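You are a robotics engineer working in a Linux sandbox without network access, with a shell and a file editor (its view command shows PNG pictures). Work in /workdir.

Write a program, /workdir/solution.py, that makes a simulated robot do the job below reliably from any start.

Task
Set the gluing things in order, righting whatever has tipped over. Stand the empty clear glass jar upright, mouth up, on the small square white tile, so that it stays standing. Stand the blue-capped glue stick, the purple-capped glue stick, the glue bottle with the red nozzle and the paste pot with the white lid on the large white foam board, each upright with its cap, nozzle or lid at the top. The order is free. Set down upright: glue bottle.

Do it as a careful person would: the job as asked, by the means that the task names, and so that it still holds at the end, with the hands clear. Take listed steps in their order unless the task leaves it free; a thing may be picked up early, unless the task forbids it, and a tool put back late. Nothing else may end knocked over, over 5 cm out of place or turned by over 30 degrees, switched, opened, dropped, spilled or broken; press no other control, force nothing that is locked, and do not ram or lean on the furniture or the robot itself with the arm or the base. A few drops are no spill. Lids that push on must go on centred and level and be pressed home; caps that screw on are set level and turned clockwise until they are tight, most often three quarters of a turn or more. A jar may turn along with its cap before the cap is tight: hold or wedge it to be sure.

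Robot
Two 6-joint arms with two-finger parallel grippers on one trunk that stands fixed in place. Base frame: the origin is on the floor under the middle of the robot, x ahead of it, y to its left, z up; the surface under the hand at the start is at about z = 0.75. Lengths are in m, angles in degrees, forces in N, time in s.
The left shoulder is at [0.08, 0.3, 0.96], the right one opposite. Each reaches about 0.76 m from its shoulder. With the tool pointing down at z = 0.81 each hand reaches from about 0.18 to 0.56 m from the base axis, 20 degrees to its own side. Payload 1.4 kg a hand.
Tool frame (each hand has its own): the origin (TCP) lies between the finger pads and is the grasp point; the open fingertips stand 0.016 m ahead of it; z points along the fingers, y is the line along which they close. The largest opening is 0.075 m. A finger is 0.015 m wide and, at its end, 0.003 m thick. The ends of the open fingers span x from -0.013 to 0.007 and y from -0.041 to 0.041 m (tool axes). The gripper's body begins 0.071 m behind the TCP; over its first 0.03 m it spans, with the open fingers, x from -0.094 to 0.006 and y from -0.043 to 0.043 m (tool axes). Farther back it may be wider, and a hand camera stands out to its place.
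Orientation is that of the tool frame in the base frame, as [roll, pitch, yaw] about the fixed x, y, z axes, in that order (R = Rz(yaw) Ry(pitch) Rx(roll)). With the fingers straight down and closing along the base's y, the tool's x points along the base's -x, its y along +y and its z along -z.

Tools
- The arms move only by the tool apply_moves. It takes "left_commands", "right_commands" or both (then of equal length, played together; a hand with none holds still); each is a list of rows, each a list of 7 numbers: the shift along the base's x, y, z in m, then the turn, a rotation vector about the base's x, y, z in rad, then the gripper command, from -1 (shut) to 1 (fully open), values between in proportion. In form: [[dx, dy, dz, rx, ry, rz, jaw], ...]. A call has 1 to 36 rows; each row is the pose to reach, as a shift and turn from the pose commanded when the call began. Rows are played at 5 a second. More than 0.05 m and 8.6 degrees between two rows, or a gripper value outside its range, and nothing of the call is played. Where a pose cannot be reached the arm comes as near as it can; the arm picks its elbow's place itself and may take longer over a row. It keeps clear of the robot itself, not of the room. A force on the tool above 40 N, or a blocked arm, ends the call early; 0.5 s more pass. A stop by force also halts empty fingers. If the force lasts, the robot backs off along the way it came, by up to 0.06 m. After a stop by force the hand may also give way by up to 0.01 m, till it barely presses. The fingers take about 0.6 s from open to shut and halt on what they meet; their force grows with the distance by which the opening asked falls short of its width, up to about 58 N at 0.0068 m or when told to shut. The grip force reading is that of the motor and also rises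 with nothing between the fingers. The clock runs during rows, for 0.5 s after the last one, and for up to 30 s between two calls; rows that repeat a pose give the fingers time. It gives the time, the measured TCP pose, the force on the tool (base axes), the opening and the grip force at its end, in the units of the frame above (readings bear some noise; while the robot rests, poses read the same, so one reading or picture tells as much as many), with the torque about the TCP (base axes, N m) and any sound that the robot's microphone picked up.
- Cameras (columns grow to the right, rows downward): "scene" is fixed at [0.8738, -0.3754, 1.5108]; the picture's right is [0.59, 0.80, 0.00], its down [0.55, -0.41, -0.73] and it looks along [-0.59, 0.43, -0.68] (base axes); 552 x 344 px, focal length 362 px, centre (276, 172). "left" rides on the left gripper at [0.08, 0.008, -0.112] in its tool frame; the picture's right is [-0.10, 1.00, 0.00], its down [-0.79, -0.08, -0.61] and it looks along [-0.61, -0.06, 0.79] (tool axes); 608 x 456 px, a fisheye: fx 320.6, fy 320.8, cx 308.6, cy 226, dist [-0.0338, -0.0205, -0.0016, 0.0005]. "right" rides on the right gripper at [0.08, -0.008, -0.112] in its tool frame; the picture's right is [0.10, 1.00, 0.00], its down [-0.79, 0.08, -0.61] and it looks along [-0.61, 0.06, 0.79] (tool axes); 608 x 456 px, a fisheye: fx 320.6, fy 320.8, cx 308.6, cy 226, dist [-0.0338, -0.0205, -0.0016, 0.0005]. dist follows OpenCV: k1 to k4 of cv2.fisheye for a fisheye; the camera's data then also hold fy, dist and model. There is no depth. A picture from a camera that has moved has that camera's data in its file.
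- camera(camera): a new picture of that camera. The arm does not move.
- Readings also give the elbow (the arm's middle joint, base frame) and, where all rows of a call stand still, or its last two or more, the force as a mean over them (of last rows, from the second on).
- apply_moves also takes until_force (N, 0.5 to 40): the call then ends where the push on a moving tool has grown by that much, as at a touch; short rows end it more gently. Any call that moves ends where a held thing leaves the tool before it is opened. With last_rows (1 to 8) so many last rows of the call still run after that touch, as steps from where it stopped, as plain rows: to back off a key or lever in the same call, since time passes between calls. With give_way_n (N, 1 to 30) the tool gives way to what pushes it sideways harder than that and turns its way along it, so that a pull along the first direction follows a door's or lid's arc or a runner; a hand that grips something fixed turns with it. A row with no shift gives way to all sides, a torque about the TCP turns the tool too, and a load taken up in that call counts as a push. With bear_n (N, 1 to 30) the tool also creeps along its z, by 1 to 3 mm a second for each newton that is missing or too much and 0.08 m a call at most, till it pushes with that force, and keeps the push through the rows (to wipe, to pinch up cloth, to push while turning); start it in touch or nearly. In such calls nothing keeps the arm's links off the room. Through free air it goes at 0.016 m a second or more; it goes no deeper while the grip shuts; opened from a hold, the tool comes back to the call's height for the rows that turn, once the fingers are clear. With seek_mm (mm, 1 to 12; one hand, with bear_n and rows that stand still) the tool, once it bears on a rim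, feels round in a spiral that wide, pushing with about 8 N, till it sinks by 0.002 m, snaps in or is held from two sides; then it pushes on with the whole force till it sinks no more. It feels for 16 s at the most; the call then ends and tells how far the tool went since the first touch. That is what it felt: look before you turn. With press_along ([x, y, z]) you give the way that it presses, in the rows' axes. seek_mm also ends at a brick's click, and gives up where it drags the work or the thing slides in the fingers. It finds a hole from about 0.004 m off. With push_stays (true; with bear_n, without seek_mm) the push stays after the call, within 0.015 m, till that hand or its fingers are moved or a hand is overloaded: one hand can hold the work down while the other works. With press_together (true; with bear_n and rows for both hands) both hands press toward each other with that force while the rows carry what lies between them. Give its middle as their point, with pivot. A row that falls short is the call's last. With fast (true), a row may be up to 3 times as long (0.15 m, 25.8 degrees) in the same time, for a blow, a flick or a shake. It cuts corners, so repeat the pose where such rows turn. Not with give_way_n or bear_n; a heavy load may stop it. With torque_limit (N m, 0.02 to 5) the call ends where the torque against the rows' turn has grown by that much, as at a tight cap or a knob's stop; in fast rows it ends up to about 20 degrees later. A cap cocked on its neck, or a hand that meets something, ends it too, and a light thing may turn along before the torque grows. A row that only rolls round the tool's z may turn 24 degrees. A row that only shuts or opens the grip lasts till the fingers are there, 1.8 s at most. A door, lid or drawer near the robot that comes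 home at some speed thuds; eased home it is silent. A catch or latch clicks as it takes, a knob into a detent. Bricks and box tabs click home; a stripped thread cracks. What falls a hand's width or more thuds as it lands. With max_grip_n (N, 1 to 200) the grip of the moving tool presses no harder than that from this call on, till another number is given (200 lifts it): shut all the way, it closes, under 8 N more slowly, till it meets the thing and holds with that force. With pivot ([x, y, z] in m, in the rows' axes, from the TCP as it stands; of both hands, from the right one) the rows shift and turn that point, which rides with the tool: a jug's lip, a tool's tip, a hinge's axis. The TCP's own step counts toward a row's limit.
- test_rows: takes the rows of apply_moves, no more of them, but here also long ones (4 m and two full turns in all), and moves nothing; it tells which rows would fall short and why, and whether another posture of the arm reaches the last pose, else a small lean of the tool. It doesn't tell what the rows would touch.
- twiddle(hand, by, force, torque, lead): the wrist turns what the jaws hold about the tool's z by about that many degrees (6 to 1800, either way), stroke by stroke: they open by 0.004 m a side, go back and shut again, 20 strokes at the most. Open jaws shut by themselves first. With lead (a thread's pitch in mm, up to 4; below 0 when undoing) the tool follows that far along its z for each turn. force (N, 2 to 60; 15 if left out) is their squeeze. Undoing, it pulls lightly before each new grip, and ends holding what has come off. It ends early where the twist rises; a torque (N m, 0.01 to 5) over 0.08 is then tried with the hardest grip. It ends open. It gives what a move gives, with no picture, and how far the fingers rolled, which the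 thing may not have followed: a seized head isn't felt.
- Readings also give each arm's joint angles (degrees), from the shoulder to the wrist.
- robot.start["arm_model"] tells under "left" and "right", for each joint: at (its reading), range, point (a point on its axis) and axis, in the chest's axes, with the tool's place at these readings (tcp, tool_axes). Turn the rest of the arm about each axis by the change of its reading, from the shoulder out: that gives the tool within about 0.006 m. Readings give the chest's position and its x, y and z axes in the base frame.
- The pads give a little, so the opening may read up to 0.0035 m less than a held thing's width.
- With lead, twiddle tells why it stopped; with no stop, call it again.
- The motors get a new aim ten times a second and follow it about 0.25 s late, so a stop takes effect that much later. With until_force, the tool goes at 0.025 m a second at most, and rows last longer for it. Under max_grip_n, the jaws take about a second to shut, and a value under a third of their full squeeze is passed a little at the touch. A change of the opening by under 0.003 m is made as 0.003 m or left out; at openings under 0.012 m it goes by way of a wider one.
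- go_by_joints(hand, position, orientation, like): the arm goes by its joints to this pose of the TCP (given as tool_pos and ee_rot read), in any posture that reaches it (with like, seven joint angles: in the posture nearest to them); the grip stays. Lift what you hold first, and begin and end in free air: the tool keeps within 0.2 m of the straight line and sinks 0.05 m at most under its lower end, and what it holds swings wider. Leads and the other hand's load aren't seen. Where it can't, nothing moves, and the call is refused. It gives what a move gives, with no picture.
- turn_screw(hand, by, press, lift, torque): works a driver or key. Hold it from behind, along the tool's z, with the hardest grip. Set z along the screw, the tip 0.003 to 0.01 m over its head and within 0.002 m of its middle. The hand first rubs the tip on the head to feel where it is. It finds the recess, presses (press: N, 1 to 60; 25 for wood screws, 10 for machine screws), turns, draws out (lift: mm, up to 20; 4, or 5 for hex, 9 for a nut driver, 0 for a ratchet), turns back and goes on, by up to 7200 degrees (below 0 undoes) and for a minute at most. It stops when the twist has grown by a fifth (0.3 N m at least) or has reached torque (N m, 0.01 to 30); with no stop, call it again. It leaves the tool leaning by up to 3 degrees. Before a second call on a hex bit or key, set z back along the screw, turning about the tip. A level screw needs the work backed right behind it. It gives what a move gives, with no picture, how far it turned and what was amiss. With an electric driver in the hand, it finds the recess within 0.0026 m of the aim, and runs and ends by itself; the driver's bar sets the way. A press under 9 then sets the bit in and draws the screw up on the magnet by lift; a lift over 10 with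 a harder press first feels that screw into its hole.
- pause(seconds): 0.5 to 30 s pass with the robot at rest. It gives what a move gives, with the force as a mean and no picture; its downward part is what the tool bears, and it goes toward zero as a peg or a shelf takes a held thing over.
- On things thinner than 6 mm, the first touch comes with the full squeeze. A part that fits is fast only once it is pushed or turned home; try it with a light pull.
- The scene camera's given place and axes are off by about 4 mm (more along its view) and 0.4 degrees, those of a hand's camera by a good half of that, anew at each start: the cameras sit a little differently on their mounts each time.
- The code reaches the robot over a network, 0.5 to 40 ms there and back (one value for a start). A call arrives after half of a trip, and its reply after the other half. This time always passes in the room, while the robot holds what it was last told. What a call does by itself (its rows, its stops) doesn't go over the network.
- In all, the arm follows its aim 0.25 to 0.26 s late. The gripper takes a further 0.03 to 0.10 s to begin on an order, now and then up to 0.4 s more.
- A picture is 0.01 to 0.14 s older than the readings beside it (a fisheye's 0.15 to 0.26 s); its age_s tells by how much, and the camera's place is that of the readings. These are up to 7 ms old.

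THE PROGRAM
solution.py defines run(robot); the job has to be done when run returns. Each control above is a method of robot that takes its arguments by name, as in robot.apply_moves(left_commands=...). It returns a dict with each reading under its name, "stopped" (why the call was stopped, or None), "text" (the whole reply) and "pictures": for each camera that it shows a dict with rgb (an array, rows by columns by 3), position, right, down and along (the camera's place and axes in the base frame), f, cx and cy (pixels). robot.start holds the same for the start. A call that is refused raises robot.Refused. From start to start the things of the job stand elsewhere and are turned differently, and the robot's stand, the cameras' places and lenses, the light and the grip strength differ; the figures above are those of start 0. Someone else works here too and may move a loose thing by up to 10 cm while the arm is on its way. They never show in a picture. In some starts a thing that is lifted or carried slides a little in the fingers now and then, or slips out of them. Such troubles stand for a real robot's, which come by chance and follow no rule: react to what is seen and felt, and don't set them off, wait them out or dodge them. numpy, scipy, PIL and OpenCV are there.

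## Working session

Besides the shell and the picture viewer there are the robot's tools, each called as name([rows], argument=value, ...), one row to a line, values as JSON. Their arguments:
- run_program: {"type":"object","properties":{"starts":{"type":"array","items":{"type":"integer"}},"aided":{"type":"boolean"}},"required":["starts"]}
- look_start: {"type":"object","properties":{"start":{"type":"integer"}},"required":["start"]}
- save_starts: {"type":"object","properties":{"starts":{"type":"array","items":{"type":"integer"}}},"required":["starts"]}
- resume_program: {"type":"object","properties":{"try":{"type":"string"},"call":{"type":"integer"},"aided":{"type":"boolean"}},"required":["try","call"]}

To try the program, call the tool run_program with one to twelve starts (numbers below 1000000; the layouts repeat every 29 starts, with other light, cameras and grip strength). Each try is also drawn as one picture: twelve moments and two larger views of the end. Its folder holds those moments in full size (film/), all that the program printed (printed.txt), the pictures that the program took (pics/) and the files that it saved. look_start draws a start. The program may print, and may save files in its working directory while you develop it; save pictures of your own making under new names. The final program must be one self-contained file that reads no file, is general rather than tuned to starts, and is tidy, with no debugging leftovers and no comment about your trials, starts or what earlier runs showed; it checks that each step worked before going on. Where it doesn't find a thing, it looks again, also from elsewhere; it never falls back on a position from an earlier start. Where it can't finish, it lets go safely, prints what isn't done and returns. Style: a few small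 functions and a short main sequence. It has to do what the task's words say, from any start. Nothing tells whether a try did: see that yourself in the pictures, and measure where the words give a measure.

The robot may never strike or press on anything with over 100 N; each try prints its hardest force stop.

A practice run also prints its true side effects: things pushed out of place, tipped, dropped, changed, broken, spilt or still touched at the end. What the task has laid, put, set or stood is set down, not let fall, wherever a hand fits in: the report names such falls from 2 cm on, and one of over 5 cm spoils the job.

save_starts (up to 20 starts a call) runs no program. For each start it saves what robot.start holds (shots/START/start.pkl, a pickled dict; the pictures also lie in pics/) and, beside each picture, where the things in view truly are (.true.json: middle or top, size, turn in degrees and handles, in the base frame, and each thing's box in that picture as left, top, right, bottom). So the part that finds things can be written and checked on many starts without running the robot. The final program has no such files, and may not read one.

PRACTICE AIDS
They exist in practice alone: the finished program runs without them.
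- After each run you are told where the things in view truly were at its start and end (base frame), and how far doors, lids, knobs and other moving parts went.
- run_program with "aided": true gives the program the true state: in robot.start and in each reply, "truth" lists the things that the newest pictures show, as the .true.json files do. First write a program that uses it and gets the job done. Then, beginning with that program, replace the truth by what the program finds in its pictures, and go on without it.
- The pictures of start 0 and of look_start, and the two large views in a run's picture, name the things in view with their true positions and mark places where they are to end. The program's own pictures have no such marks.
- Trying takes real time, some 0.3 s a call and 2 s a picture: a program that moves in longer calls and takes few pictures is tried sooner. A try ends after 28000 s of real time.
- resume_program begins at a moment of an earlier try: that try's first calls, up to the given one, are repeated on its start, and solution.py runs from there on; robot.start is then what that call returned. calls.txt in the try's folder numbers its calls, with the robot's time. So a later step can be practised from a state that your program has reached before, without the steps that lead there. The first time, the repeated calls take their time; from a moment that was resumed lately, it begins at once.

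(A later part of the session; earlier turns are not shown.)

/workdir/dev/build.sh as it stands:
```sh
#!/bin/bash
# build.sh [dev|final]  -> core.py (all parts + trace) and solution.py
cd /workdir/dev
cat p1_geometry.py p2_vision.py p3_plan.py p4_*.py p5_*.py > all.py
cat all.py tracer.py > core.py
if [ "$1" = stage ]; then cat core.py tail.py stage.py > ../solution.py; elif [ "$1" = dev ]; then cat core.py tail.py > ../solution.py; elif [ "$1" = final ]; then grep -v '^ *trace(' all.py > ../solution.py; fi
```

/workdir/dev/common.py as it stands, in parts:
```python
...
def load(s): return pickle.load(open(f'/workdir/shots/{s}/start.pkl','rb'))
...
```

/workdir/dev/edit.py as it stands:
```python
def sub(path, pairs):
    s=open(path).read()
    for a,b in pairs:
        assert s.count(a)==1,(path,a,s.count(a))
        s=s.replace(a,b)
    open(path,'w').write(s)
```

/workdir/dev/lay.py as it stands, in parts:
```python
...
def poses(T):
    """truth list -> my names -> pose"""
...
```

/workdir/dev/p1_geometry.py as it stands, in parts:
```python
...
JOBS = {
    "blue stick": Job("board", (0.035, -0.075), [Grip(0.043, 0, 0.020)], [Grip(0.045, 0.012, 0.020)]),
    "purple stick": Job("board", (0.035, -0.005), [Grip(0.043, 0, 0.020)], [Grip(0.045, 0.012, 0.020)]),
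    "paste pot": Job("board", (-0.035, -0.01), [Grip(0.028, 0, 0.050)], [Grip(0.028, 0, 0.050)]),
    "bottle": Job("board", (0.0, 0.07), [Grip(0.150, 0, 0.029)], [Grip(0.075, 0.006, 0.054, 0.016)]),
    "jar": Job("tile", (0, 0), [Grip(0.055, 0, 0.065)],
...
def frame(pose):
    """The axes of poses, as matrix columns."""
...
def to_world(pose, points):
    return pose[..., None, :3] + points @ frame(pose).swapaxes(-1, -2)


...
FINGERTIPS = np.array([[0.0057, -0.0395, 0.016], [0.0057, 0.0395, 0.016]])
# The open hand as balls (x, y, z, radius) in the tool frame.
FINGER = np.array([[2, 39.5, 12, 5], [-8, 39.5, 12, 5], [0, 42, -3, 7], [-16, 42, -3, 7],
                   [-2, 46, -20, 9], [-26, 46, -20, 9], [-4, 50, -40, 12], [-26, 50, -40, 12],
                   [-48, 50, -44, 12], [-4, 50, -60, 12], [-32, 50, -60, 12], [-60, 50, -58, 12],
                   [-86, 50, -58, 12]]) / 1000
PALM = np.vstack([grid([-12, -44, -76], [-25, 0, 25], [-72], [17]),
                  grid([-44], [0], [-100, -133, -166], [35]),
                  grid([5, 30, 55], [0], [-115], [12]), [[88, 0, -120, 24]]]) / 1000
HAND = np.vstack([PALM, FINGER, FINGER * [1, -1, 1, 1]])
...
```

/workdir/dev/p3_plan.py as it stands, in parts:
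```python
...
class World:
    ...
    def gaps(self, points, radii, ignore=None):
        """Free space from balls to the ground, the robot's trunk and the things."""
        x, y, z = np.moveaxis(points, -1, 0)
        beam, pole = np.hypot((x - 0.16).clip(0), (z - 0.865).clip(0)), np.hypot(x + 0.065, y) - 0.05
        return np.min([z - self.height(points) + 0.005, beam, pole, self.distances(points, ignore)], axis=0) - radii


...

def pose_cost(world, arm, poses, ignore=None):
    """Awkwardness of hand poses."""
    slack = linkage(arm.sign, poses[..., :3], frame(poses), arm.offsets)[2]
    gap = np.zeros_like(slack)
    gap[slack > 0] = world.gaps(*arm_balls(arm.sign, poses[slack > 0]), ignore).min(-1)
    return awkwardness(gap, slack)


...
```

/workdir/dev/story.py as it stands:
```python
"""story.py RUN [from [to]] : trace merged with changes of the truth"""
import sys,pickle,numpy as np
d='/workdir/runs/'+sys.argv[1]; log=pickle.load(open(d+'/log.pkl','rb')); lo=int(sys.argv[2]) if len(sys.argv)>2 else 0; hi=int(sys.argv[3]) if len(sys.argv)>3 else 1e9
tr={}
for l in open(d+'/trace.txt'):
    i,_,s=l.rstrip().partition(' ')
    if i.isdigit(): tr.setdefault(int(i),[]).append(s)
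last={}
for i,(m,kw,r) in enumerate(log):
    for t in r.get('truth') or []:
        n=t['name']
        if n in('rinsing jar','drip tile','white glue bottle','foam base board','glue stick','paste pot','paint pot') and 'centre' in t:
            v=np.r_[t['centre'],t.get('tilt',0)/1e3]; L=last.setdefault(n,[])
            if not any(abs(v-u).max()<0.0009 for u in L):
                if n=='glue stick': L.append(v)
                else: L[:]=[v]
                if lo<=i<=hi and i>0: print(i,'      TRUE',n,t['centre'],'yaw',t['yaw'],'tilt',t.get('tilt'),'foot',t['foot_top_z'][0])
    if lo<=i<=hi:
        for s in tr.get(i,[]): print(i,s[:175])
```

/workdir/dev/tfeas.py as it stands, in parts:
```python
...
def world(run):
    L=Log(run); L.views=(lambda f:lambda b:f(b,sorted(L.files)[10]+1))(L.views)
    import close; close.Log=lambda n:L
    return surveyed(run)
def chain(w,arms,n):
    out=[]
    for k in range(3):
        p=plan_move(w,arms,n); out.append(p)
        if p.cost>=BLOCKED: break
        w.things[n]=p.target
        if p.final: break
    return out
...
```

```bash
cd /workdir/dev && ./build.sh final; python rep.py 022 | sed -E 's/[0-9]+:mouth 0(, |$)//g' | cut -c1-700; python story.py 022_start16 0 700 | grep -E "STAGE|TROUBLE|glue stick|plan|stick" | cut -c1-170 | awk 'NR<=110'
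```

```text
022_start16 44:blue/R2 86:purp/R2 [115 TROUBLE staged] 133:purp/R12 168:past/L4 [179 TROUBLE the paste pot is not seen in its place] 207:past/L4 [217 TROUBLE the paste pot is not seen in its place] 243:bott/L2 284:jar/L13 329:jar/L6 378:past/R7 [408 TROUBLE staged] 435:jar/L4 469:past/R7 557:blue/R10
   low 44:mouth 0.4965, 133:Spurp* 0.88, 178:past 0.17, 207:mouth 0.2828, 216:past 0.12, 243:mouth 0.4026, 435:Spast* 0.91, 435:mouth 0.2997, 435:Sjar* 0.65, 557:Sblue* 0.65, 557:mouth 0.4077, 646:mouth 0.3264, 
   settles 68, over tol 81, max 19.1
022_start19 46:blue/R2 86:purp/R2 [121 TROUBLE staged] 140:purp/R18 [150 TROUBLE the purple stick is off its place] 177:purp/R18 227:past/L4 [253 TROUBLE staged] 278:past/L4 324:bott/L2 [342 STOP stopped in row 5 (left hand): the held thing left the tool; the c] [345 TROUBLE stopped in row 5 (left hand): the held thing left the tool; th] 366:bott/L2 411:jar/L13 448:jar/R4 503:purp/R9
   low 46:mouth 0.3952, 140:Spurp* 0.65, 242:past 0.15, 278:mouth 0.4182, 503:jar 0.41, 582:mouth 0.3914, 
   held 400:bott 2mm 0.67/0.37, 495:jar 0mm 0.31/0.11
   settles 61, over tol 78, max 11.2
022_start2 45:blue/R2 [69 TROUBLE staged] 82:blue/R6 [128 TROUBLE the blue stick is not seen in its place] 144:blue/R6 192:purp/R2 230:past/R4 264:bott/R4 [288 TROUBLE the arm did not follow] 309:jar/L11 [312 TROUBLE the jar has moved] 325:jar/L5 [346 STOP stopped in row 5 (left hand): the held thing left the tool; the c] [349 TROUBLE stopped in row 5 (left hand): the held thing left the tool; th] 363:jar/L5 408:bott/L3231 [408 TROUBLE no hand can get at the bottle] 429:bott/L1113
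   low 45:mouth 0.4665, 82:Sblue* 0.73, 128:blue 0.11, 144:Sblue* 0.86, 309:Sbott* 0.74, 312:Sjar* 0.75, 466:boar 0.38, 516:mouth 0.2661, 
   held 108:blue 6mm 0.24/-0.73, 386:jar 0mm 0.30/0.10, 395:jar 0mm 0.34/0.14
   settles 50, over tol 65, max 12.7
022_start9 44:blue/R2 83:purp/R2 [114 TROUBLE staged] 132:purp/R19 179:purp/R9 228:past/R6 [252 TROUBLE staged] 279:past/L6 321:bott/L4 [337 STOP stopped in row 5 (left hand): the held thing left the tool; the c] [340 TROUBLE stopped in row 5 (left hand): the held thing left the tool; th] 360:bott/L4 413:jar/L11 454:jar/L4 [509 TROUBLE the jar has come down off its place]
   low 44:mouth 0.5364, 132:Spurp* 0.81, 279:Spast* 0.95, 279:mouth 0.3941, 400:boar 0.40, 577:mouth 0.29, 
   settles 68, over tol 76, max 11.8
44 search blue stick False 0 (0.5310 -0.3045 0.7500 h2.3 t-0.0 l0) [1.08 0.06 0.03 0.05 0.29 0.24 0.21 0.28]
44 search purple stick False 0 (0.5509 -0.2149 0.7500 h-6.5 t-0.0 l0) [0.97 0.2  0.19 0.15 0.38 0.37 0.27 0.36]
44 plan blue stick right 2.139 (0.5311 -0.3048 0.7930 h15.0 t140.0 l0) (0.4162 -0.3398 0.7980 h45.0 t140.0 l0)
47 search blue stick True 0 (0.5291 -0.3058 0.7500 h6.4 t-0.0 l0) [1.16 0.78 0.46 0.24 0.15 0.26 0.47 0.27 0.25]
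49 sight blue stick (0.5311 -0.3048 0.7500 h15.0 t-0.0 l0) (0.5268 -0.3064 0.7512 h15.0 t-0.0 l0) 0.7919
52 sight blue stick (0.5268 -0.3064 0.7500 h15.0 t-0.0 l0) (0.5272 -0.3061 0.7506 h15.0 t-0.0 l-0) 0.8426
58 sight blue stick (0.5272 -0.3061 0.7500 h15.0 t-0.0 l-0) (0.5294 -0.3053 0.7496 h15.0 t-0.0 l-0) 0.5683
62       TRUE glue stick [0.53, -0.305, 0.791] yaw -90.0 tilt 0 foot 0.762
62 grip blue stick 0.0192
65       TRUE glue stick [0.526, -0.305, 0.826] yaw -90.0 tilt 0 foot 0.797
66       TRUE glue stick [0.529, -0.305, 0.831] yaw -90.0 tilt 0 foot 0.802
67       TRUE glue stick [0.529, -0.305, 0.832] yaw -90.0 tilt 0 foot 0.803
68 slide blue stick 0 0.9638 0.7638 0.2085
68 held blue stick (0.5293 -0.3045 0.7908 h15.1 t0.1 l-0) 19.2
69       TRUE glue stick [0.419, -0.337, 0.839] yaw -59.0 tilt 1 foot 0.81
70       TRUE glue stick [0.419, -0.338, 0.839] yaw -60.0 tilt 1 foot 0.81
71       TRUE glue stick [0.416, -0.337, 0.837] yaw -59.0 tilt 1 foot 0.808
73 slide blue stick 0 0.917 0.717 0.2709
73 held blue stick (0.4155 -0.3392 0.7949 h45.3 t-0.1 l-0) 19.2
74       TRUE glue stick [0.415, -0.342, 0.836] yaw -59.0 tilt 1 foot 0.807
75       TRUE glue stick [0.417, -0.342, 0.838] yaw -59.0 tilt 1 foot 0.809
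76       TRUE glue stick [0.416, -0.341, 0.808] yaw -60.0 tilt 1 foot 0.778
77       TRUE glue stick [0.416, -0.341, 0.804] yaw -60.0 tilt 1 foot 0.775
78       TRUE glue stick [0.418, -0.342, 0.801] yaw -60.0 tilt 1 foot 0.772
79       TRUE glue stick [0.418, -0.342, 0.798] yaw -60.0 tilt 1 foot 0.769
80       TRUE glue stick [0.418, -0.341, 0.796] yaw -60.0 tilt 1 foot 0.767
82       TRUE glue stick [0.419, -0.341, 0.796] yaw -60.0 tilt 1 foot 0.766
83       TRUE glue stick [0.42, -0.341, 0.796] yaw -60.0 tilt 0 foot 0.767
86 sight blue stick (0.4162 -0.3398 0.7550 h45.0 t0.0 l0) (0.4210 -0.3427 0.7523 h45.0 t0.0 l-0) 0.7823
86 plan purple stick right 1.978 (0.5510 -0.2152 0.7930 h75.0 t155.0 l0) (0.4163 -0.2698 0.7980 h75.0 t155.0 l0)
89 search purple stick True 0 (0.5516 -0.2149 0.7500 h6.0 t-0.0 l0) [1.24 0.85 0.43 0.16 0.12 0.29 0.18 0.34 0.26]
91 sight purple stick (0.5510 -0.2152 0.7500 h75.0 t-0.0 l0) (0.5512 -0.2164 0.7512 h75.0 t-0.0 l-0) 0.7842
95 sight purple stick (0.5512 -0.2164 0.7500 h75.0 t-0.0 l-0) (0.5517 -0.2143 0.7492 h75.0 t-0.0 l-0) 0.8676
99 sight purple stick (0.5517 -0.2143 0.7500 h75.0 t-0.0 l-0) (0.5517 -0.2137 0.7486 h75.0 t-0.0 l-0) 0.7153
100       TRUE glue stick [0.549, -0.216, 0.791] yaw -90.0 tilt 0 foot 0.762
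100 grip purple stick 0.0192
103       TRUE glue stick [0.549, -0.216, 0.826] yaw -90.0 tilt 1 foot 0.797
104       TRUE glue stick [0.549, -0.216, 0.832] yaw -90.0 tilt 1 foot 0.803
106 slide purple stick 0 1.005 0.8053 0.2726
106 held purple stick (0.5503 -0.2133 0.7899 h74.8 t0.1 l0) 19.2
107       TRUE glue stick [0.416, -0.268, 0.844] yaw -90.0 tilt 0 foot 0.815
108       TRUE glue stick [0.417, -0.269, 0.842] yaw -90.0 tilt 1 foot 0.813
109       TRUE glue stick [0.415, -0.27, 0.839] yaw -90.0 tilt 0 foot 0.81
109 STAGE purple stick [   0.62 3425.92 3697.19 1162.27]
110       TRUE glue stick [0.419, -0.269, 0.84] yaw -77.0 tilt 61 foot 0.815
111       TRUE glue stick [0.421, -0.26, 0.765] yaw -15.0 tilt 90 foot 0.753
115 TROUBLE staged
133 search blue stick True 0 (0.4216 -0.3405 0.7550 h36.3 t0.0 l-0) [0.93 0.78 0.08 0.17 0.24 0.54 0.46 0.35 0.33]
133 search purple stick True 8 (0.4141 -0.2999 0.7650 h76.1 t90.0 l-0) [0.27 0.48 0.08 0.15 0.1  0.87 0.66 0.66 0.88]
133 plan purple stick right 11.98 (0.4261 -0.2513 0.7759 h76.1 t205.0 l0) (0.4170 -0.3125 0.8051 h60.0 t115.0 l0)
137 search purple stick True 0 (0.4087 -0.2985 0.7650 h74.8 t90.0 l-0) [1.15 0.35 0.18 0.22 0.08 0.75 0.59 0.59 0.3 ]
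139 sight purple stick (0.4141 -0.2999 0.7650 h76.1 t90.0 l0) (0.4095 -0.2989 0.7667 h75.4 t90.0 l0) 0.7785
142 sight purple stick (0.4095 -0.2989 0.7650 h75.4 t90.0 l0) (0.4089 -0.2995 0.7636 h75.0 t90.0 l0) 0.6451
145 sight purple stick (0.4089 -0.2995 0.7650 h75.0 t90.0 l0) (0.4087 -0.2994 0.7639 h74.8 t90.0 l0) 0.6067
146       TRUE glue stick [0.419, -0.341, 0.796] yaw -59.0 tilt 0 foot 0.767
146       TRUE glue stick [0.421, -0.261, 0.765] yaw -16.0 tilt 90 foot 0.753
146 grip purple stick 0.0196
149       TRUE glue stick [0.421, -0.261, 0.797] yaw -15.0 tilt 90 foot 0.785
150       TRUE glue stick [0.422, -0.261, 0.802] yaw -16.0 tilt 90 foot 0.79
152 slide purple stick 0 0.8167 0.6167 0.5902
152 held purple stick (0.4102 -0.2991 0.8015 h75.7 t89.9 l0) 19.6
153       TRUE glue stick [0.437, -0.224, 0.829] yaw -89.0 tilt 44 foot 0.8
154       TRUE glue stick [0.438, -0.225, 0.828] yaw -90.0 tilt 43 foot 0.799
156 slide purple stick 0 0.7865 0.5865 0.2096
156 held purple stick (0.4328 -0.2512 0.7972 h75.8 t43.3 l-1) 19.6
157       TRUE glue stick [0.423, -0.302, 0.837] yaw -109.0 tilt 1 foot 0.808
159 slide purple stick 0 0.4617 0.2617 0.08922
159 held purple stick (0.4236 -0.3030 0.7957 h59.5 t-0.1 l0) 19.6
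160       TRUE glue stick [0.416, -0.307, 0.835] yaw -109.0 tilt 1 foot 0.806
161       TRUE glue stick [0.419, -0.309, 0.837] yaw -109.0 tilt 1 foot 0.808
162       TRUE glue stick [0.427, -0.34, 0.797] yaw -64.0 tilt 12 foot 0.766
162       TRUE glue stick [0.436, -0.305, 0.834] yaw -107.0 tilt 8 foot 0.803
163       TRUE glue stick [0.421, -0.34, 0.796] yaw -61.0 tilt 5 foot 0.766
163       TRUE glue stick [0.424, -0.306, 0.834] yaw -108.0 tilt 3 foot 0.804
164       TRUE glue stick [0.419, -0.341, 0.796] yaw -60.0 tilt 4 foot 0.766
164       TRUE glue stick [0.422, -0.306, 0.834] yaw -108.0 tilt 2 foot 0.804
165       TRUE glue stick [0.43, -0.351, 0.796] yaw -76.0 tilt 23 foot 0.764
165       TRUE glue stick [0.422, -0.305, 0.796] yaw -108.0 tilt 0 foot 0.767
166       TRUE glue stick [0.405, -0.403, 0.764] yaw 8.0 tilt 95 foot 0.75
168 sight purple stick (0.4224 -0.3030 0.7550 h60.0 t0.0 l0) (0.4175 -0.3128 0.7521 h60.0 t-0.0 l-0) 0.5752
168 plan paste pot left 4.056 (0.3911 -0.0653 0.7780 h-75.0 t130.0 l0) (0.3475 -0.2753 0.7830 h-75.0 t130.0 l0)
179 TROUBLE the paste pot is not seen in its place
207 plan paste pot left 4.057 (0.3917 -0.0652 0.7780 h-75.0 t130.0 l0) (0.3475 -0.2753 0.7830 h-75.0 t130.0 l0)
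217 TROUBLE the paste pot is not seen in its place
243 plan bottle left 1.751 (0.5082 -0.0327 0.9000 h-31.3 t135.0 l0) (0.3827 -0.1954 0.9050 h-60.0 t135.0 l0)
280       TRUE glue stick [0.406, -0.403, 0.764] yaw 8.0 tilt 95 foot 0.75
284 plan jar left 13.11 (0.5489 0.1555 0.7830 h0.6 t155.0 l0) (0.4626 0.2497 0.7830 h75.0 t155.0 l0)
329 plan jar left 6.235 (0.4629 0.2467 0.7830 h74.7 t215.0 l0) (0.3694 0.0432 0.8060 h-75.0 t125.0 l0)
378 plan paste pot right 6.76 (0.3909 -0.0646 0.7780 h45.0 t150.0 l0) (0.3425 -0.2653 0.7830 h60.0 t150.0 l0)
402 STAGE paste pot [2546.93 3488.82 2303.44 2127.99]
408 TROUBLE staged
435 plan jar left 3.584 (0.3827 0.0658 0.8110 h-60.0 t160.0 l0) (0.3700 0.0434 0.8110 h-60.0 t160.0 l0)
469 plan paste pot right 6.862 (0.4283 -0.0801 0.7780 h0.0 t140.0 l0) (0.3424 -0.3028 0.7830 h60.0 t140.0 l0)
557 search blue stick True 5 (0.4027 -0.3646 0.7600 h276.6 t90.0 l-0) [0.3  0.13 0.15 0.08 0.09 0.65 0.53 0.41 0.52]
557 search purple stick True 0 (0.4234 -0.3044 0.7550 h56.3 t0.0 l-0) [0.97 0.83 0.03 0.1  0.18 0.36 0.24 0.35 0.28]
557 plan blue stick right 9.917 (0.4085 -0.4152 0.7704 h-83.4 t210.0 l0) (0.4140 -0.3495 0.8060 h60.0 t120.0 l0)
560 search blue stick True 0 (0.3973 -0.3629 0.7600 h277.3 t90.0 l-0) [1.23 0.15 0.24 0.02 0.04 0.84 0.75 0.47 0.54]
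562 sight blue stick (0.4027 -0.3646 0.7600 h-83.4 t90.0 l0) (0.3977 -0.3630 0.7619 h-83.0 t90.0 l0) 0.8629
566 sight blue stick (0.3977 -0.3630 0.7600 h-83.0 t90.0 l0) (0.3984 -0.3626 0.7607 h-82.9 t90.0 l-0) 0.9371
570 sight blue stick (0.3984 -0.3626 0.7600 h-82.9 t90.0 l-0) (0.3978 -0.3620 0.7611 h-81.5 t90.0 l-0) 0.7785
573 grip blue stick 0.0198
576       TRUE glue stick [0.404, -0.402, 0.798] yaw 10.0 tilt 95 foot 0.784
577       TRUE glue stick [0.405, -0.403, 0.8] yaw 10.0 tilt 95 foot 0.786
579 slide blue stick 0 0.9372 0.7372 0.5955
579 held blue stick (0.3968 -0.3622 0.7986 h-81.0 t90.0 l-0) 19.8
580       TRUE glue stick [0.38, -0.424, 0.822] yaw 56.0 tilt 70 foot 0.801
581       TRUE glue stick [0.381, -0.425, 0.82] yaw 56.0 tilt 69 foot 0.799
583 slide blue stick 0 0.8025 0.6025 0.1425
583 held blue stick (0.3484 -0.4070 0.8005 h-30.2 t65.2 l-1) 19.8
584       TRUE glue stick [0.439, -0.42, 0.827] yaw 87.0 tilt 53 foot 0.8
```

```bash
cd /workdir/dev && mkdir -p old/ctx10 && cp p[1-5]_*.py old/ctx10/ && grep -n "HAND\b\|arm_balls" *.py | grep -v "^all.py\|^core.py" | head -20; sed -n 1,60p tblock.py; sed -n 1,50p tload.py
```

```text
mock.py:60:            c=tcp+HAND[:,:3]@R.T
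mock.py:63:                g=(distance_to(n,p,c)-HAND[:,3]).min(); s.worst[n]=min(s.worst.get(n,1),g)
mock.py:64:            s.worst['table']=min(s.worst.get('table',1),(c[:,2]-HAND[:,3]).min()-TABLE)
p1_geometry.py:189:HAND = np.vstack([PALM, FINGER, FINGER * [1, -1, 1, 1]])
p1_geometry.py:238:def arm_balls(sign, poses):
p1_geometry.py:243:    centres = np.concatenate([to_world(poses, HAND[:, :3]), np.stack(links, -2)], -2)
p1_geometry.py:244:    return centres, np.r_[HAND[:, 3], [0.048] * len(links)]
p2_vision.py:83:            centres, radii = arm_balls(arm.sign, arm.pose)
p3_plan.py:68:    gap[slack > 0] = world.gaps(*arm_balls(arm.sign, poses[slack > 0]), ignore).min(-1)
t6.py:11:w=np.linspace(a.pose,P[2],20); print(np.c_[w[:,3]/DEG,linkage(-1,w[:,:3],frame(w))[2]/DEG,W.gaps(*arm_balls(-1,w)).min(-1)*1e3].round(1))
tbeam.py:12:        s='left' if 'left_commands' in kw else 'right'; R=Rotation.from_euler('xyz',r[s+'_ee_rot'],degrees=True).as_matrix(); c=r[s+'_tool_pos']+R@HAND[15,:3]
tbody.py:10:        c,rad=arm_balls(sign,p); dist=np.hypot(c[:,0],c[:,1])-rad; k=dist.argmin()
tbody.py:22:print(len(HAND))
tload0.py:14:    print(d(p),'slack %.0f'%(sl/DEG),'gap %.0f'%(1e3*w.gaps(*arm_balls(1,p),'jar').min()),'load %.0f'%(1e3*w.gaps(to_world(p,held),0,'jar').min()))
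"""tblock.py RUN n : ideal arms; a thing falls on or near the board while the ones before it stand there"""
import sys; N=int(sys.argv[2]); sys.argv[2]='0'
exec(open('tload.py').read().split("for t in range(int")[0])
B.review=lambda s,n:None; B.park=lambda s,a:setattr(a,'pose',A(a.side).pose)
_route=core.route; cnt=[0]
def route(w,arm,goal,load=None):
    try: return _route(w,arm,goal,load)
    except Trouble:
        cnt[0]+=1; pickle.dump((w,arm.side,arm.pose,goal,load),open('/tmp/route_%s_%d_%d.pkl'%(run,t,min(cnt[0]%1000,2)),'wb')); raise
core.route=route
for t in range(N):
    cnt[0]=0; w.things.update(th0); bb=B(w); bb.order=list(JOBS); k=rng.integers(1,4); n=list(JOBS)[k]
    for m in list(JOBS)[:k]+['jar']: w.things[m]=goal_poses(w,m)[0][11]
    for _ in range(500):
        c=goal_poses(w,n)[0][11]; c[:2]+=rng.normal(size=2)*0.04; c[3:5]=rng.uniform(-3.14,3.14),np.pi/2; q=w.at_rest(n,shifted(c,-length_of(n)/2)); pts=to_world(q,skin(n))
        if w.distances(pts,n).min()>0.002 and pts[:,0].min()>w.things['board'][0]-0.09: w.things[n]=q; break
    hist=[]; tr=bb.transfer
    def transfer(p): hist.append('%s%s%.0f'%(p.name[:4],'' if p.final else '~',p.cost)); tr(p)
    bb.transfer=transfer; core.print=lambda s:hist.append('['+s[21:45]+']'); t0=time.time(); bb.work()
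    print(run,n,d(q),'OK' if all(map(bb.is_done,JOBS)) else 'FAIL','%.0fs'%(time.time()-t0),' '.join(hist)[:230],flush=True)
"""whole job with ideal arms in a logged world, things moved / fallen at random: do the plans and routes hold?"""
from tfeas import *
import collections
class A:
    def __init__(s,side): s.side=side; s.sign=1 if side=='left' else -1; s.pose=np.array([0.28,0.56*s.sign,1.02,0.5*s.sign,155*DEG,0]); s.opening=0.075; s.length=0; s.offsets=np.zeros(8)
    def follow(s,w,v,**k): s.length+=progress(w)[-1]; s.pose=w[-1]+rng.normal(size=6)*[.001,.001,.001,.004,.004,.004]
    def move(s,g,*a,**k): s.follow(np.array([s.pose,g]),0)
    def settle(s,g): pass
class B(Bench):
    def __init__(s,w): s.world=w; s.things=w.things; s.arms=[A('left'),A('right')]; s.setbacks=Counter(); s.doubts=Counter(); s.top=0
    def look(s,arm=None): return None
    def take(s,plan):
        s.plan=plan; h=hand_for(plan.source,plan.tilt,plan.grip); travel(s.world,plan.arm,shifted(h,-HOVER)); plan.arm.move(h); plan.arm.opening=plan.grip.width
        hand=plan.arm.pose; s.things[plan.name]=np.r_[plan.source[:3],hand[3],plan.source[4],hand[5]]
    def convey(s,plan,way):
        low=max(to_world(carried(s.things[plan.name],plan.arm.pose,p),skin(plan.name))[:,2].min() for p in way)-TABLE; s.top=max(s.top,low)
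        Bench.convey(s,plan,way)
    def aim(s,plan,view): return plan.target
    def set_down(s,arm,above,drop): arm.move(shifted(above,up=-LIFT))
    def give_up(s,plan): pass
    def confirm(s,n,v,g): return g
core.slide=lambda *a:(0,1)
run=sys.argv[1]; L,b,views=world(run); w=b.world; th0=dict(w.things); rng=np.random.default_rng(int(run.split('start')[1])); res=collections.Counter(); tops=[]
for t in range(int(sys.argv[2])):
    w.things.update(th0); bb=B(w); what=''
    if t:
        n=list(JOBS)[rng.integers(4)] if t%2 else 'jar'
        for _ in range(200):
            a=rng.random()*7; q=th0[n].copy(); m=middle(q); m[:2]+=rng.uniform(.04,.1)*np.array([np.cos(a),np.sin(a)]); q[3]=rng.uniform(-3.14,3.14); q[:3]=m; q=shifted(q,-0.044)
            pts=to_world(q,skin(n))
            if w.gaps(pts+[0,0,0.008],0,n).min()>0.008 and (w.height(pts)<TABLE+0.001).all(): w.things[n]=q; what=n+d(q); break
    for n in JOBS:
        for k in range(4):
            if bb.is_done(n): break
            try: bb.transfer(plan_move(w,bb.arms,n))
            except Trouble as e: res[str(e)]+=1; print(run,t,what,'|',n,k,e); break
        else: print(run,t,what,n,'never'); res['never']+=1
        res['moves']+=k
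    tops.append(bb.top)
print(run,dict(res),'highest carry',np.round(np.percentile(tops,[50,100])*1e3))
```

```bash
cd /workdir/dev && ./build.sh && (time (for r in 42 44 46 48; do timeout 250 python tload.py 021_start$r 5 2>&1 | tail -3; done) > /tmp/a1.txt 2>&1 &  for r in 43 45 47 49; do timeout 250 python tload.py 021_start$r 5 2>&1 | tail -3; done > /tmp/a2.txt 2>&1; wait); cat /tmp/a1.txt /tmp/a2.txt | cut -c1-200
```

```text
021_start42 {'moves': 29} highest carry [47. 47.]
021_start44 {'moves': 29} highest carry [47. 47.]
021_start46 {'moves': 30} highest carry [47. 47.]
021_start48 {'moves': 29} highest carry [47. 47.]

real	5m49.633s
user	5m19.575s
sys	0m23.915s
021_start43 {'moves': 29} highest carry [47. 47.]
021_start45 {'moves': 30} highest carry [47. 47.]
021_start47 {'moves': 29} highest carry [47. 47.]
021_start49 {'moves': 28} highest carry [47. 47.]
```

```bash
cd /workdir/dev && PYTHONPATH=. python - <<'E'
from edit import sub
sub('p1_geometry.py',[
("HAND = np.vstack([PALM, FINGER, FINGER * [1, -1, 1, 1]])\n",""),
("# The open hand as balls (x, y, z, radius) in the tool frame.\n","WIDEST = 0.075\n# The open hand as balls (x, y, z, radius) in the tool frame.\n"),
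('''def arm_balls(sign, poses):
    """Centres and radii of balls that cover hand, wrist and forearm."""
''','''def arm_balls(sign, poses, width=WIDEST):
    """Centres and radii of balls that cover forearm, wrist and hand, both open and closed to a width."""
    finger = np.unique(np.vstack([FINGER, FINGER - [0, (WIDEST - width) / 2, 0, 0]]), axis=0)
    hand = np.vstack([PALM, finger, finger * [1, -1, 1, 1]])
'''),
("to_world(poses, HAND[:, :3]), np.stack(links, -2)], -2)","to_world(poses, hand[:, :3]), np.stack(links, -2)], -2)"),
("np.r_[HAND[:, 3], [0.048] * len(links)]","np.r_[hand[:, 3], [0.048] * len(links)]"),
])
sub('p3_plan.py',[
('''def pose_cost(world, arm, poses, ignore=None):
    """Awkwardness of hand poses."""
''','''def pose_cost(world, arm, poses, load=None):
    """Awkwardness of poses of a hand that is empty, or takes, holds or leaves a load."""
    width = JOBS[load].upright[0].width if load else WIDEST
'''),
("world.gaps(*arm_balls(arm.sign, poses[slack > 0]), ignore)","world.gaps(*arm_balls(arm.sign, poses[slack > 0], width), load)"),
])
E
grep -n "pose_cost(" p*.py; ./build.sh; cat tfeas.py | head -30
```

```text
p3_plan.py:64:def pose_cost(world, arm, poses, load=None):
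p3_plan.py:78:        cost = 1 + pose_cost(world, arm, poses, load)
p3_plan.py:145:        cost = pose_cost(world, arm, stages, name)
p3_plan.py:253:    cost, chosen = pose_cost(world, arm, shifted(poses, up=-0.015)) + 5 * choices[:, 0], []
p3_plan.py:254:    cost += pose_cost(world, arm, poses) + 0.5 * abs(poses[:, 4] - np.pi)
"""plans in logged worlds: the jar as it lies, and things fallen at random"""
from close import *
def world(run):
    L=Log(run); L.views=(lambda f:lambda b:f(b,sorted(L.files)[10]+1))(L.views)
    import close; close.Log=lambda n:L
    return surveyed(run)
def chain(w,arms,n):
    out=[]
    for k in range(3):
        p=plan_move(w,arms,n); out.append(p)
        if p.cost>=BLOCKED: break
        w.things[n]=p.target
        if p.final: break
    return out
if __name__=='__main__':
  run=sys.argv[1]; L,b,views=world(run); w=b.world; rng=np.random.default_rng(int(run.split('start')[1])); th0=dict(w.things)
  for n in list(JOBS)[:4]: chain(w,b.arms,n)
  done=dict(w.things); P=chain(w,b.arms,'jar')
  print(run,'jar',[(p.arm.side[0],round(p.cost,1),d(p.target),round(p.tilt/DEG)) for p in P])
  if len(sys.argv)>2:
   for k,n in enumerate(list(JOBS)):
    res=[]
    for t in range(int(sys.argv[2])):
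        w.things.update(th0); w.things.update({m:done[m] for m in list(JOBS)[:k]})
        goal=done[n] if n!='jar' else th0['tile']
        for _ in range(50):
            u=rng.random()**2; q=np.r_[(1-u)*middle(th0[n])[:2]+u*goal[:2]+rng.normal(size=2)*0.03,0,rng.random()*7,np.pi/2,0]; q[2]=w.floor(q[None,:3])[0]+lying_height(n); q=shifted(q,-0.04)
            if w.gaps(to_world(q,skin(n))+[0,0,0.002],0,n).min()>0: break
        w.things[n]=q; P=chain(w,b.arms,n); res.append('X' if P[-1].cost>=BLOCKED else str(len(P)) if P[-1].final else '?')
        if res[-1]=='X' and len(sys.argv)>3: print('     ',n,d(q),len(P),round(P[-1].cost))
```

```bash
cd /workdir/dev && cat > tchain.py <<'E'
"""tchain.py RUN : the plans of the whole job in a logged world"""
from tfeas import *
run=sys.argv[1]; L,b,views=world(run); w=b.world; out=[]; t0=time.time()
for n in JOBS:
    for p in chain(w,b.arms,n): out.append('%s/%s%.1f'%(n[:4],p.arm.side[0].upper(),p.cost))
print(run,' '.join(out),'%.0fs'%(time.time()-t0))
E
time (for r in 42 43 44 45 46 47 48 49; do timeout 200 python tchain.py 021_start$r 2>&1 | tail -1; done); for r in 42 43 44 45 46 47 48 49; do grep " plan " ../runs/021_start$r/trace.txt | sed -E 's/^[0-9]+ plan (....)[a-z ]* (left|right) ([0-9.]+).*/\1\/\2\3/' | tr '\n' ' '; echo; done
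```

```text
021_start42 blue/R2.1 purp/R2.0 past/R4.1 bott/R1.9 jar/L14.1 jar/L6.8 11s
021_start43 blue/R1.9 purp/R2.3 past/R4.1 bott/L1.4 jar/L11.2 jar/L6.2 12s
021_start44 blue/R2.0 purp/R2.0 past/R4.2 bott/R1.5 jar/L13.9 jar/R4.8 16s
021_start45 blue/R2.3 purp/R2.0 past/R4.2 bott/L1.7 jar/L13.1 jar/L6.2 15s
021_start46 blue/R2.0 purp/R2.8 past/L4.7 bott/L2.1 jar/L14.7 jar/L5.3 9s
021_start47 blue/R2.2 purp/R2.1 past/R4.3 bott/R1.5 jar/L13.6 jar/L4.6 14s
021_start48 blue/R1.9 purp/R2.1 past/R4.2 bott/L1.7 jar/L13.5 jar/L6.1 13s
021_start49 blue/R1.9 purp/R2.0 past/R4.8 bott/R1.5 jar/L13.6 jar/R4.3 14s
blue/right2.088 purp/right2.043 past/right4.05 bott/right1.852 216 plan jar left 14.08 (0.5994 0.1674 0.7830 h0.6 t155.0 l0) (0.4626 0.2797 0.7830 h75.0 t155.0 l0) 260 plan jar left 6.809 (0.4591 0.2809 0.7830 h75.2 t215.0 l0) (0.4754 0.0776 0.8060 h-60.0 t125.0 l0) 
blue/right1.898 purp/right2.231 past/left4.114 bott/left1.411 204 plan jar left 11.19 (0.5506 0.3213 0.7830 h1.6 t160.0 l0) (0.4274 0.4297 0.7830 h105.0 t160.0 l0) 250 plan jar left 6.155 (0.4268 0.4286 0.7830 h104.6 t215.0 l0) (0.4330 0.2170 0.8060 h30.0 t125.0 l0) 
blue/right1.975 purp/right1.964 past/right4.226 bott/right1.534 209 plan jar left 13.89 (0.5468 0.1629 0.7830 h0.6 t155.0 l0) (0.4926 -0.0097 0.7830 h-75.0 t155.0 l0) 251 plan jar right 4.842 (0.4946 -0.0100 0.7830 h-75.3 t215.0 l0) (0.3233 0.1700 0.8060 h90.0 t125.0 l0) 282 plan jar left 11.46 (0.4151 -0.0198 0.7830 h-102.1 t150.0 l0) (0.4071 -0.0071 0.7830 h-45.0 t150.0 l0) 319 plan jar right 4.799 (0.4090 -0.0076 0.7830 h-45.2 t210.0 l0) (0.3233 0.1700 0.8060 h90.0 t120.0 l0) 
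blue/right2.26 purp/right1.982 past/right4.221 bott/left1.749 202 plan jar left 13.11 (0.5489 0.1551 0.7830 h0.4 t155.0 l0) (0.4626 0.2497 0.7830 h75.0 t155.0 l0) 246 plan jar left 6.222 (0.4627 0.2474 0.7830 h75.3 t215.0 l0) (0.3692 0.0421 0.8060 h-75.0 t125.0 l0) 
blue/right1.974 purp/right2.798 past/left4.694 bott/left2.053 197 plan jar left 14.74 (0.6007 0.3521 0.7830 h0.6 t155.0 l0) (0.4274 0.4597 0.7830 h105.0 t155.0 l0) 245 plan jar left 5.341 (0.4283 0.4601 0.7830 h105.0 t215.0 l0) (0.3923 0.2786 0.8060 h-75.0 t125.0 l0) 
blue/right2.222 purp/right2.025 past/right4.331 past/right4.231 bott/right1.458 318 plan jar left 13.39 (0.5486 0.1621 0.7830 h1.1 t155.0 l0) (0.4926 0.0203 0.7830 h-75.0 t155.0 l0) 360 plan jar right 4.573 (0.4927 0.0226 0.7830 h-75.5 t215.0 l0) (0.3188 0.1318 0.8060 h105.0 t125.0 l0) 
blue/right1.903 purp/right1.978 past/right4.154 bott/left1.676 204 plan jar left 13.52 (0.5485 0.2395 0.7830 h1.4 t160.0 l0) (0.3974 0.3997 0.7830 h105.0 t160.0 l0) 247 plan jar left 6.103 (0.3954 0.4044 0.7830 h105.9 t215.0 l0) (0.3771 0.1249 0.8060 h-75.0 t125.0 l0) 
blue/right1.939 purp/right1.928 past/right4.831 bott/right1.482 201 plan jar left 13.6 (0.4975 0.2433 0.7830 h1.4 t155.0 l0) (0.3771 0.0229 0.7830 h-45.0 t155.0 l0) 244 plan jar right 4.335 (0.3799 0.0224 0.7830 h-44.9 t215.0 l0) (0.3253 0.1219 0.8060 h60.0 t125.0 l0) 
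real	1m54.196s
user	1m34.574s
sys	0m19.633s
```

```bash
cd /workdir/dev && export OMP_NUM_THREADS=1 OPENBLAS_NUM_THREADS=1; (for r in 42 45; do timeout 270 python tblock.py 021_start$r 8 2>&1; done > /tmp/a1.txt &  for r in 43 49; do timeout 270 python tblock.py 021_start$r 8 2>&1; done > /tmp/a2.txt; wait); cat /tmp/a1.txt /tmp/a2.txt | cut -c11-230
```

```text
2 purple stick (0.411 -0.266 0.765 h71 t90 l0) OK 14s purp~18 purp8 past4 bott2
2 bottle (0.369 -0.198 0.779 h0 t90 l0) OK 21s past~18 purp~10 bott~14 bott5 past4 purp3
2 bottle (0.347 -0.161 0.779 h1 t90 l0) OK 5s bott~14 bott7
2 bottle (0.510 -0.290 0.779 h109 t90 l0) OK 4s bott8
2 paste pot (0.385 -0.239 0.781 h-95 t90 l0) OK 4s past9 bott6
2 paste pot (0.371 -0.266 0.781 h-16 t90 l0) OK 11s past~19 past8 bott2
2 paste pot (0.393 -0.308 0.781 h-34 t90 l0) OK 9s past~20 past8 bott2
2 bottle (0.359 -0.188 0.779 h15 t90 l0) OK 6s bott~14 bott7
5 bottle (0.466 -0.134 0.774 h-160 t90 l0) OK 6s bott~13 bott4
5 paste pot (0.334 -0.343 0.781 h25 t90 l0) OK 12s past~18 past8 bott2
5 purple stick (0.446 -0.335 0.765 h129 t90 l0) OK 6s purp6 past4 bott2
5 purple stick (0.307 -0.193 0.765 h9 t90 l0) OK 17s purp~18 purp8 past5 bott2
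5 paste pot (0.393 -0.296 0.781 h169 t90 l0) OK 12s past~19 past7 bott2
5 purple stick (0.478 -0.339 0.760 h-7 t90 l0) OK 16s purp~18 purp8 past5 bott2
5 bottle (0.334 -0.239 0.779 h72 t90 l0) OK 2s bott8
5 paste pot (0.505 -0.293 0.776 h157 t90 l0) OK 12s past~17 past7 bott2
3 paste pot (0.387 -0.157 0.781 h122 t90 l0) OK 24s purp~10 past8 bott2 purp3
3 paste pot (0.353 -0.182 0.781 h131 t90 l0) OK 4s past8 bott1
3 purple stick (0.419 -0.068 0.765 h-86 t90 l0) OK 19s purp~17 purp6 past4 bott1
3 paste pot (0.372 -0.139 0.781 h-135 t90 l0) OK 5s past9 bott5
3 purple stick (0.333 -0.186 0.765 h63 t90 l0) OK 6s purp8 past4 bott1
3 purple stick (0.438 -0.138 0.765 h175 t90 l0) OK 18s purp~19 purp6 past4 bott1
3 purple stick (0.452 -0.094 0.765 h150 t90 l0) OK 7s purp6 past4 bott1
3 bottle (0.483 -0.081 0.774 h97 t90 l0) OK 7s bott~15 bott4
9 purple stick (0.391 -0.202 0.765 h45 t90 l0) OK 19s purp~18 purp9 past7 bott2
9 paste pot (0.347 -0.147 0.781 h117 t90 l0) OK 4s past8 bott1
9 purple stick (0.318 -0.173 0.765 h-86 t90 l0) OK 19s purp~17 purp6 past5 bott5
9 bottle (0.391 -0.116 0.779 h138 t90 l0) OK 2s bott7
9 paste pot (0.324 -0.137 0.781 h4 t90 l0) OK 32s purp~11 past~17 past8 bott2 purp4
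9 purple stick (0.394 -0.117 0.765 h-72 t90 l0) OK 20s purp~17 purp6 past5 bott5
9 bottle (0.407 -0.038 0.774 h-116 t90 l0) OK 7s bott~14 bott5
9 paste pot (0.253 -0.192 0.781 h-14 t90 l0) OK 37s purp~9 blue~8 past10 bott1 purp3 blue4
```

```bash
cd /workdir/dev; ./build.sh dev
```

```text
(no output)
```

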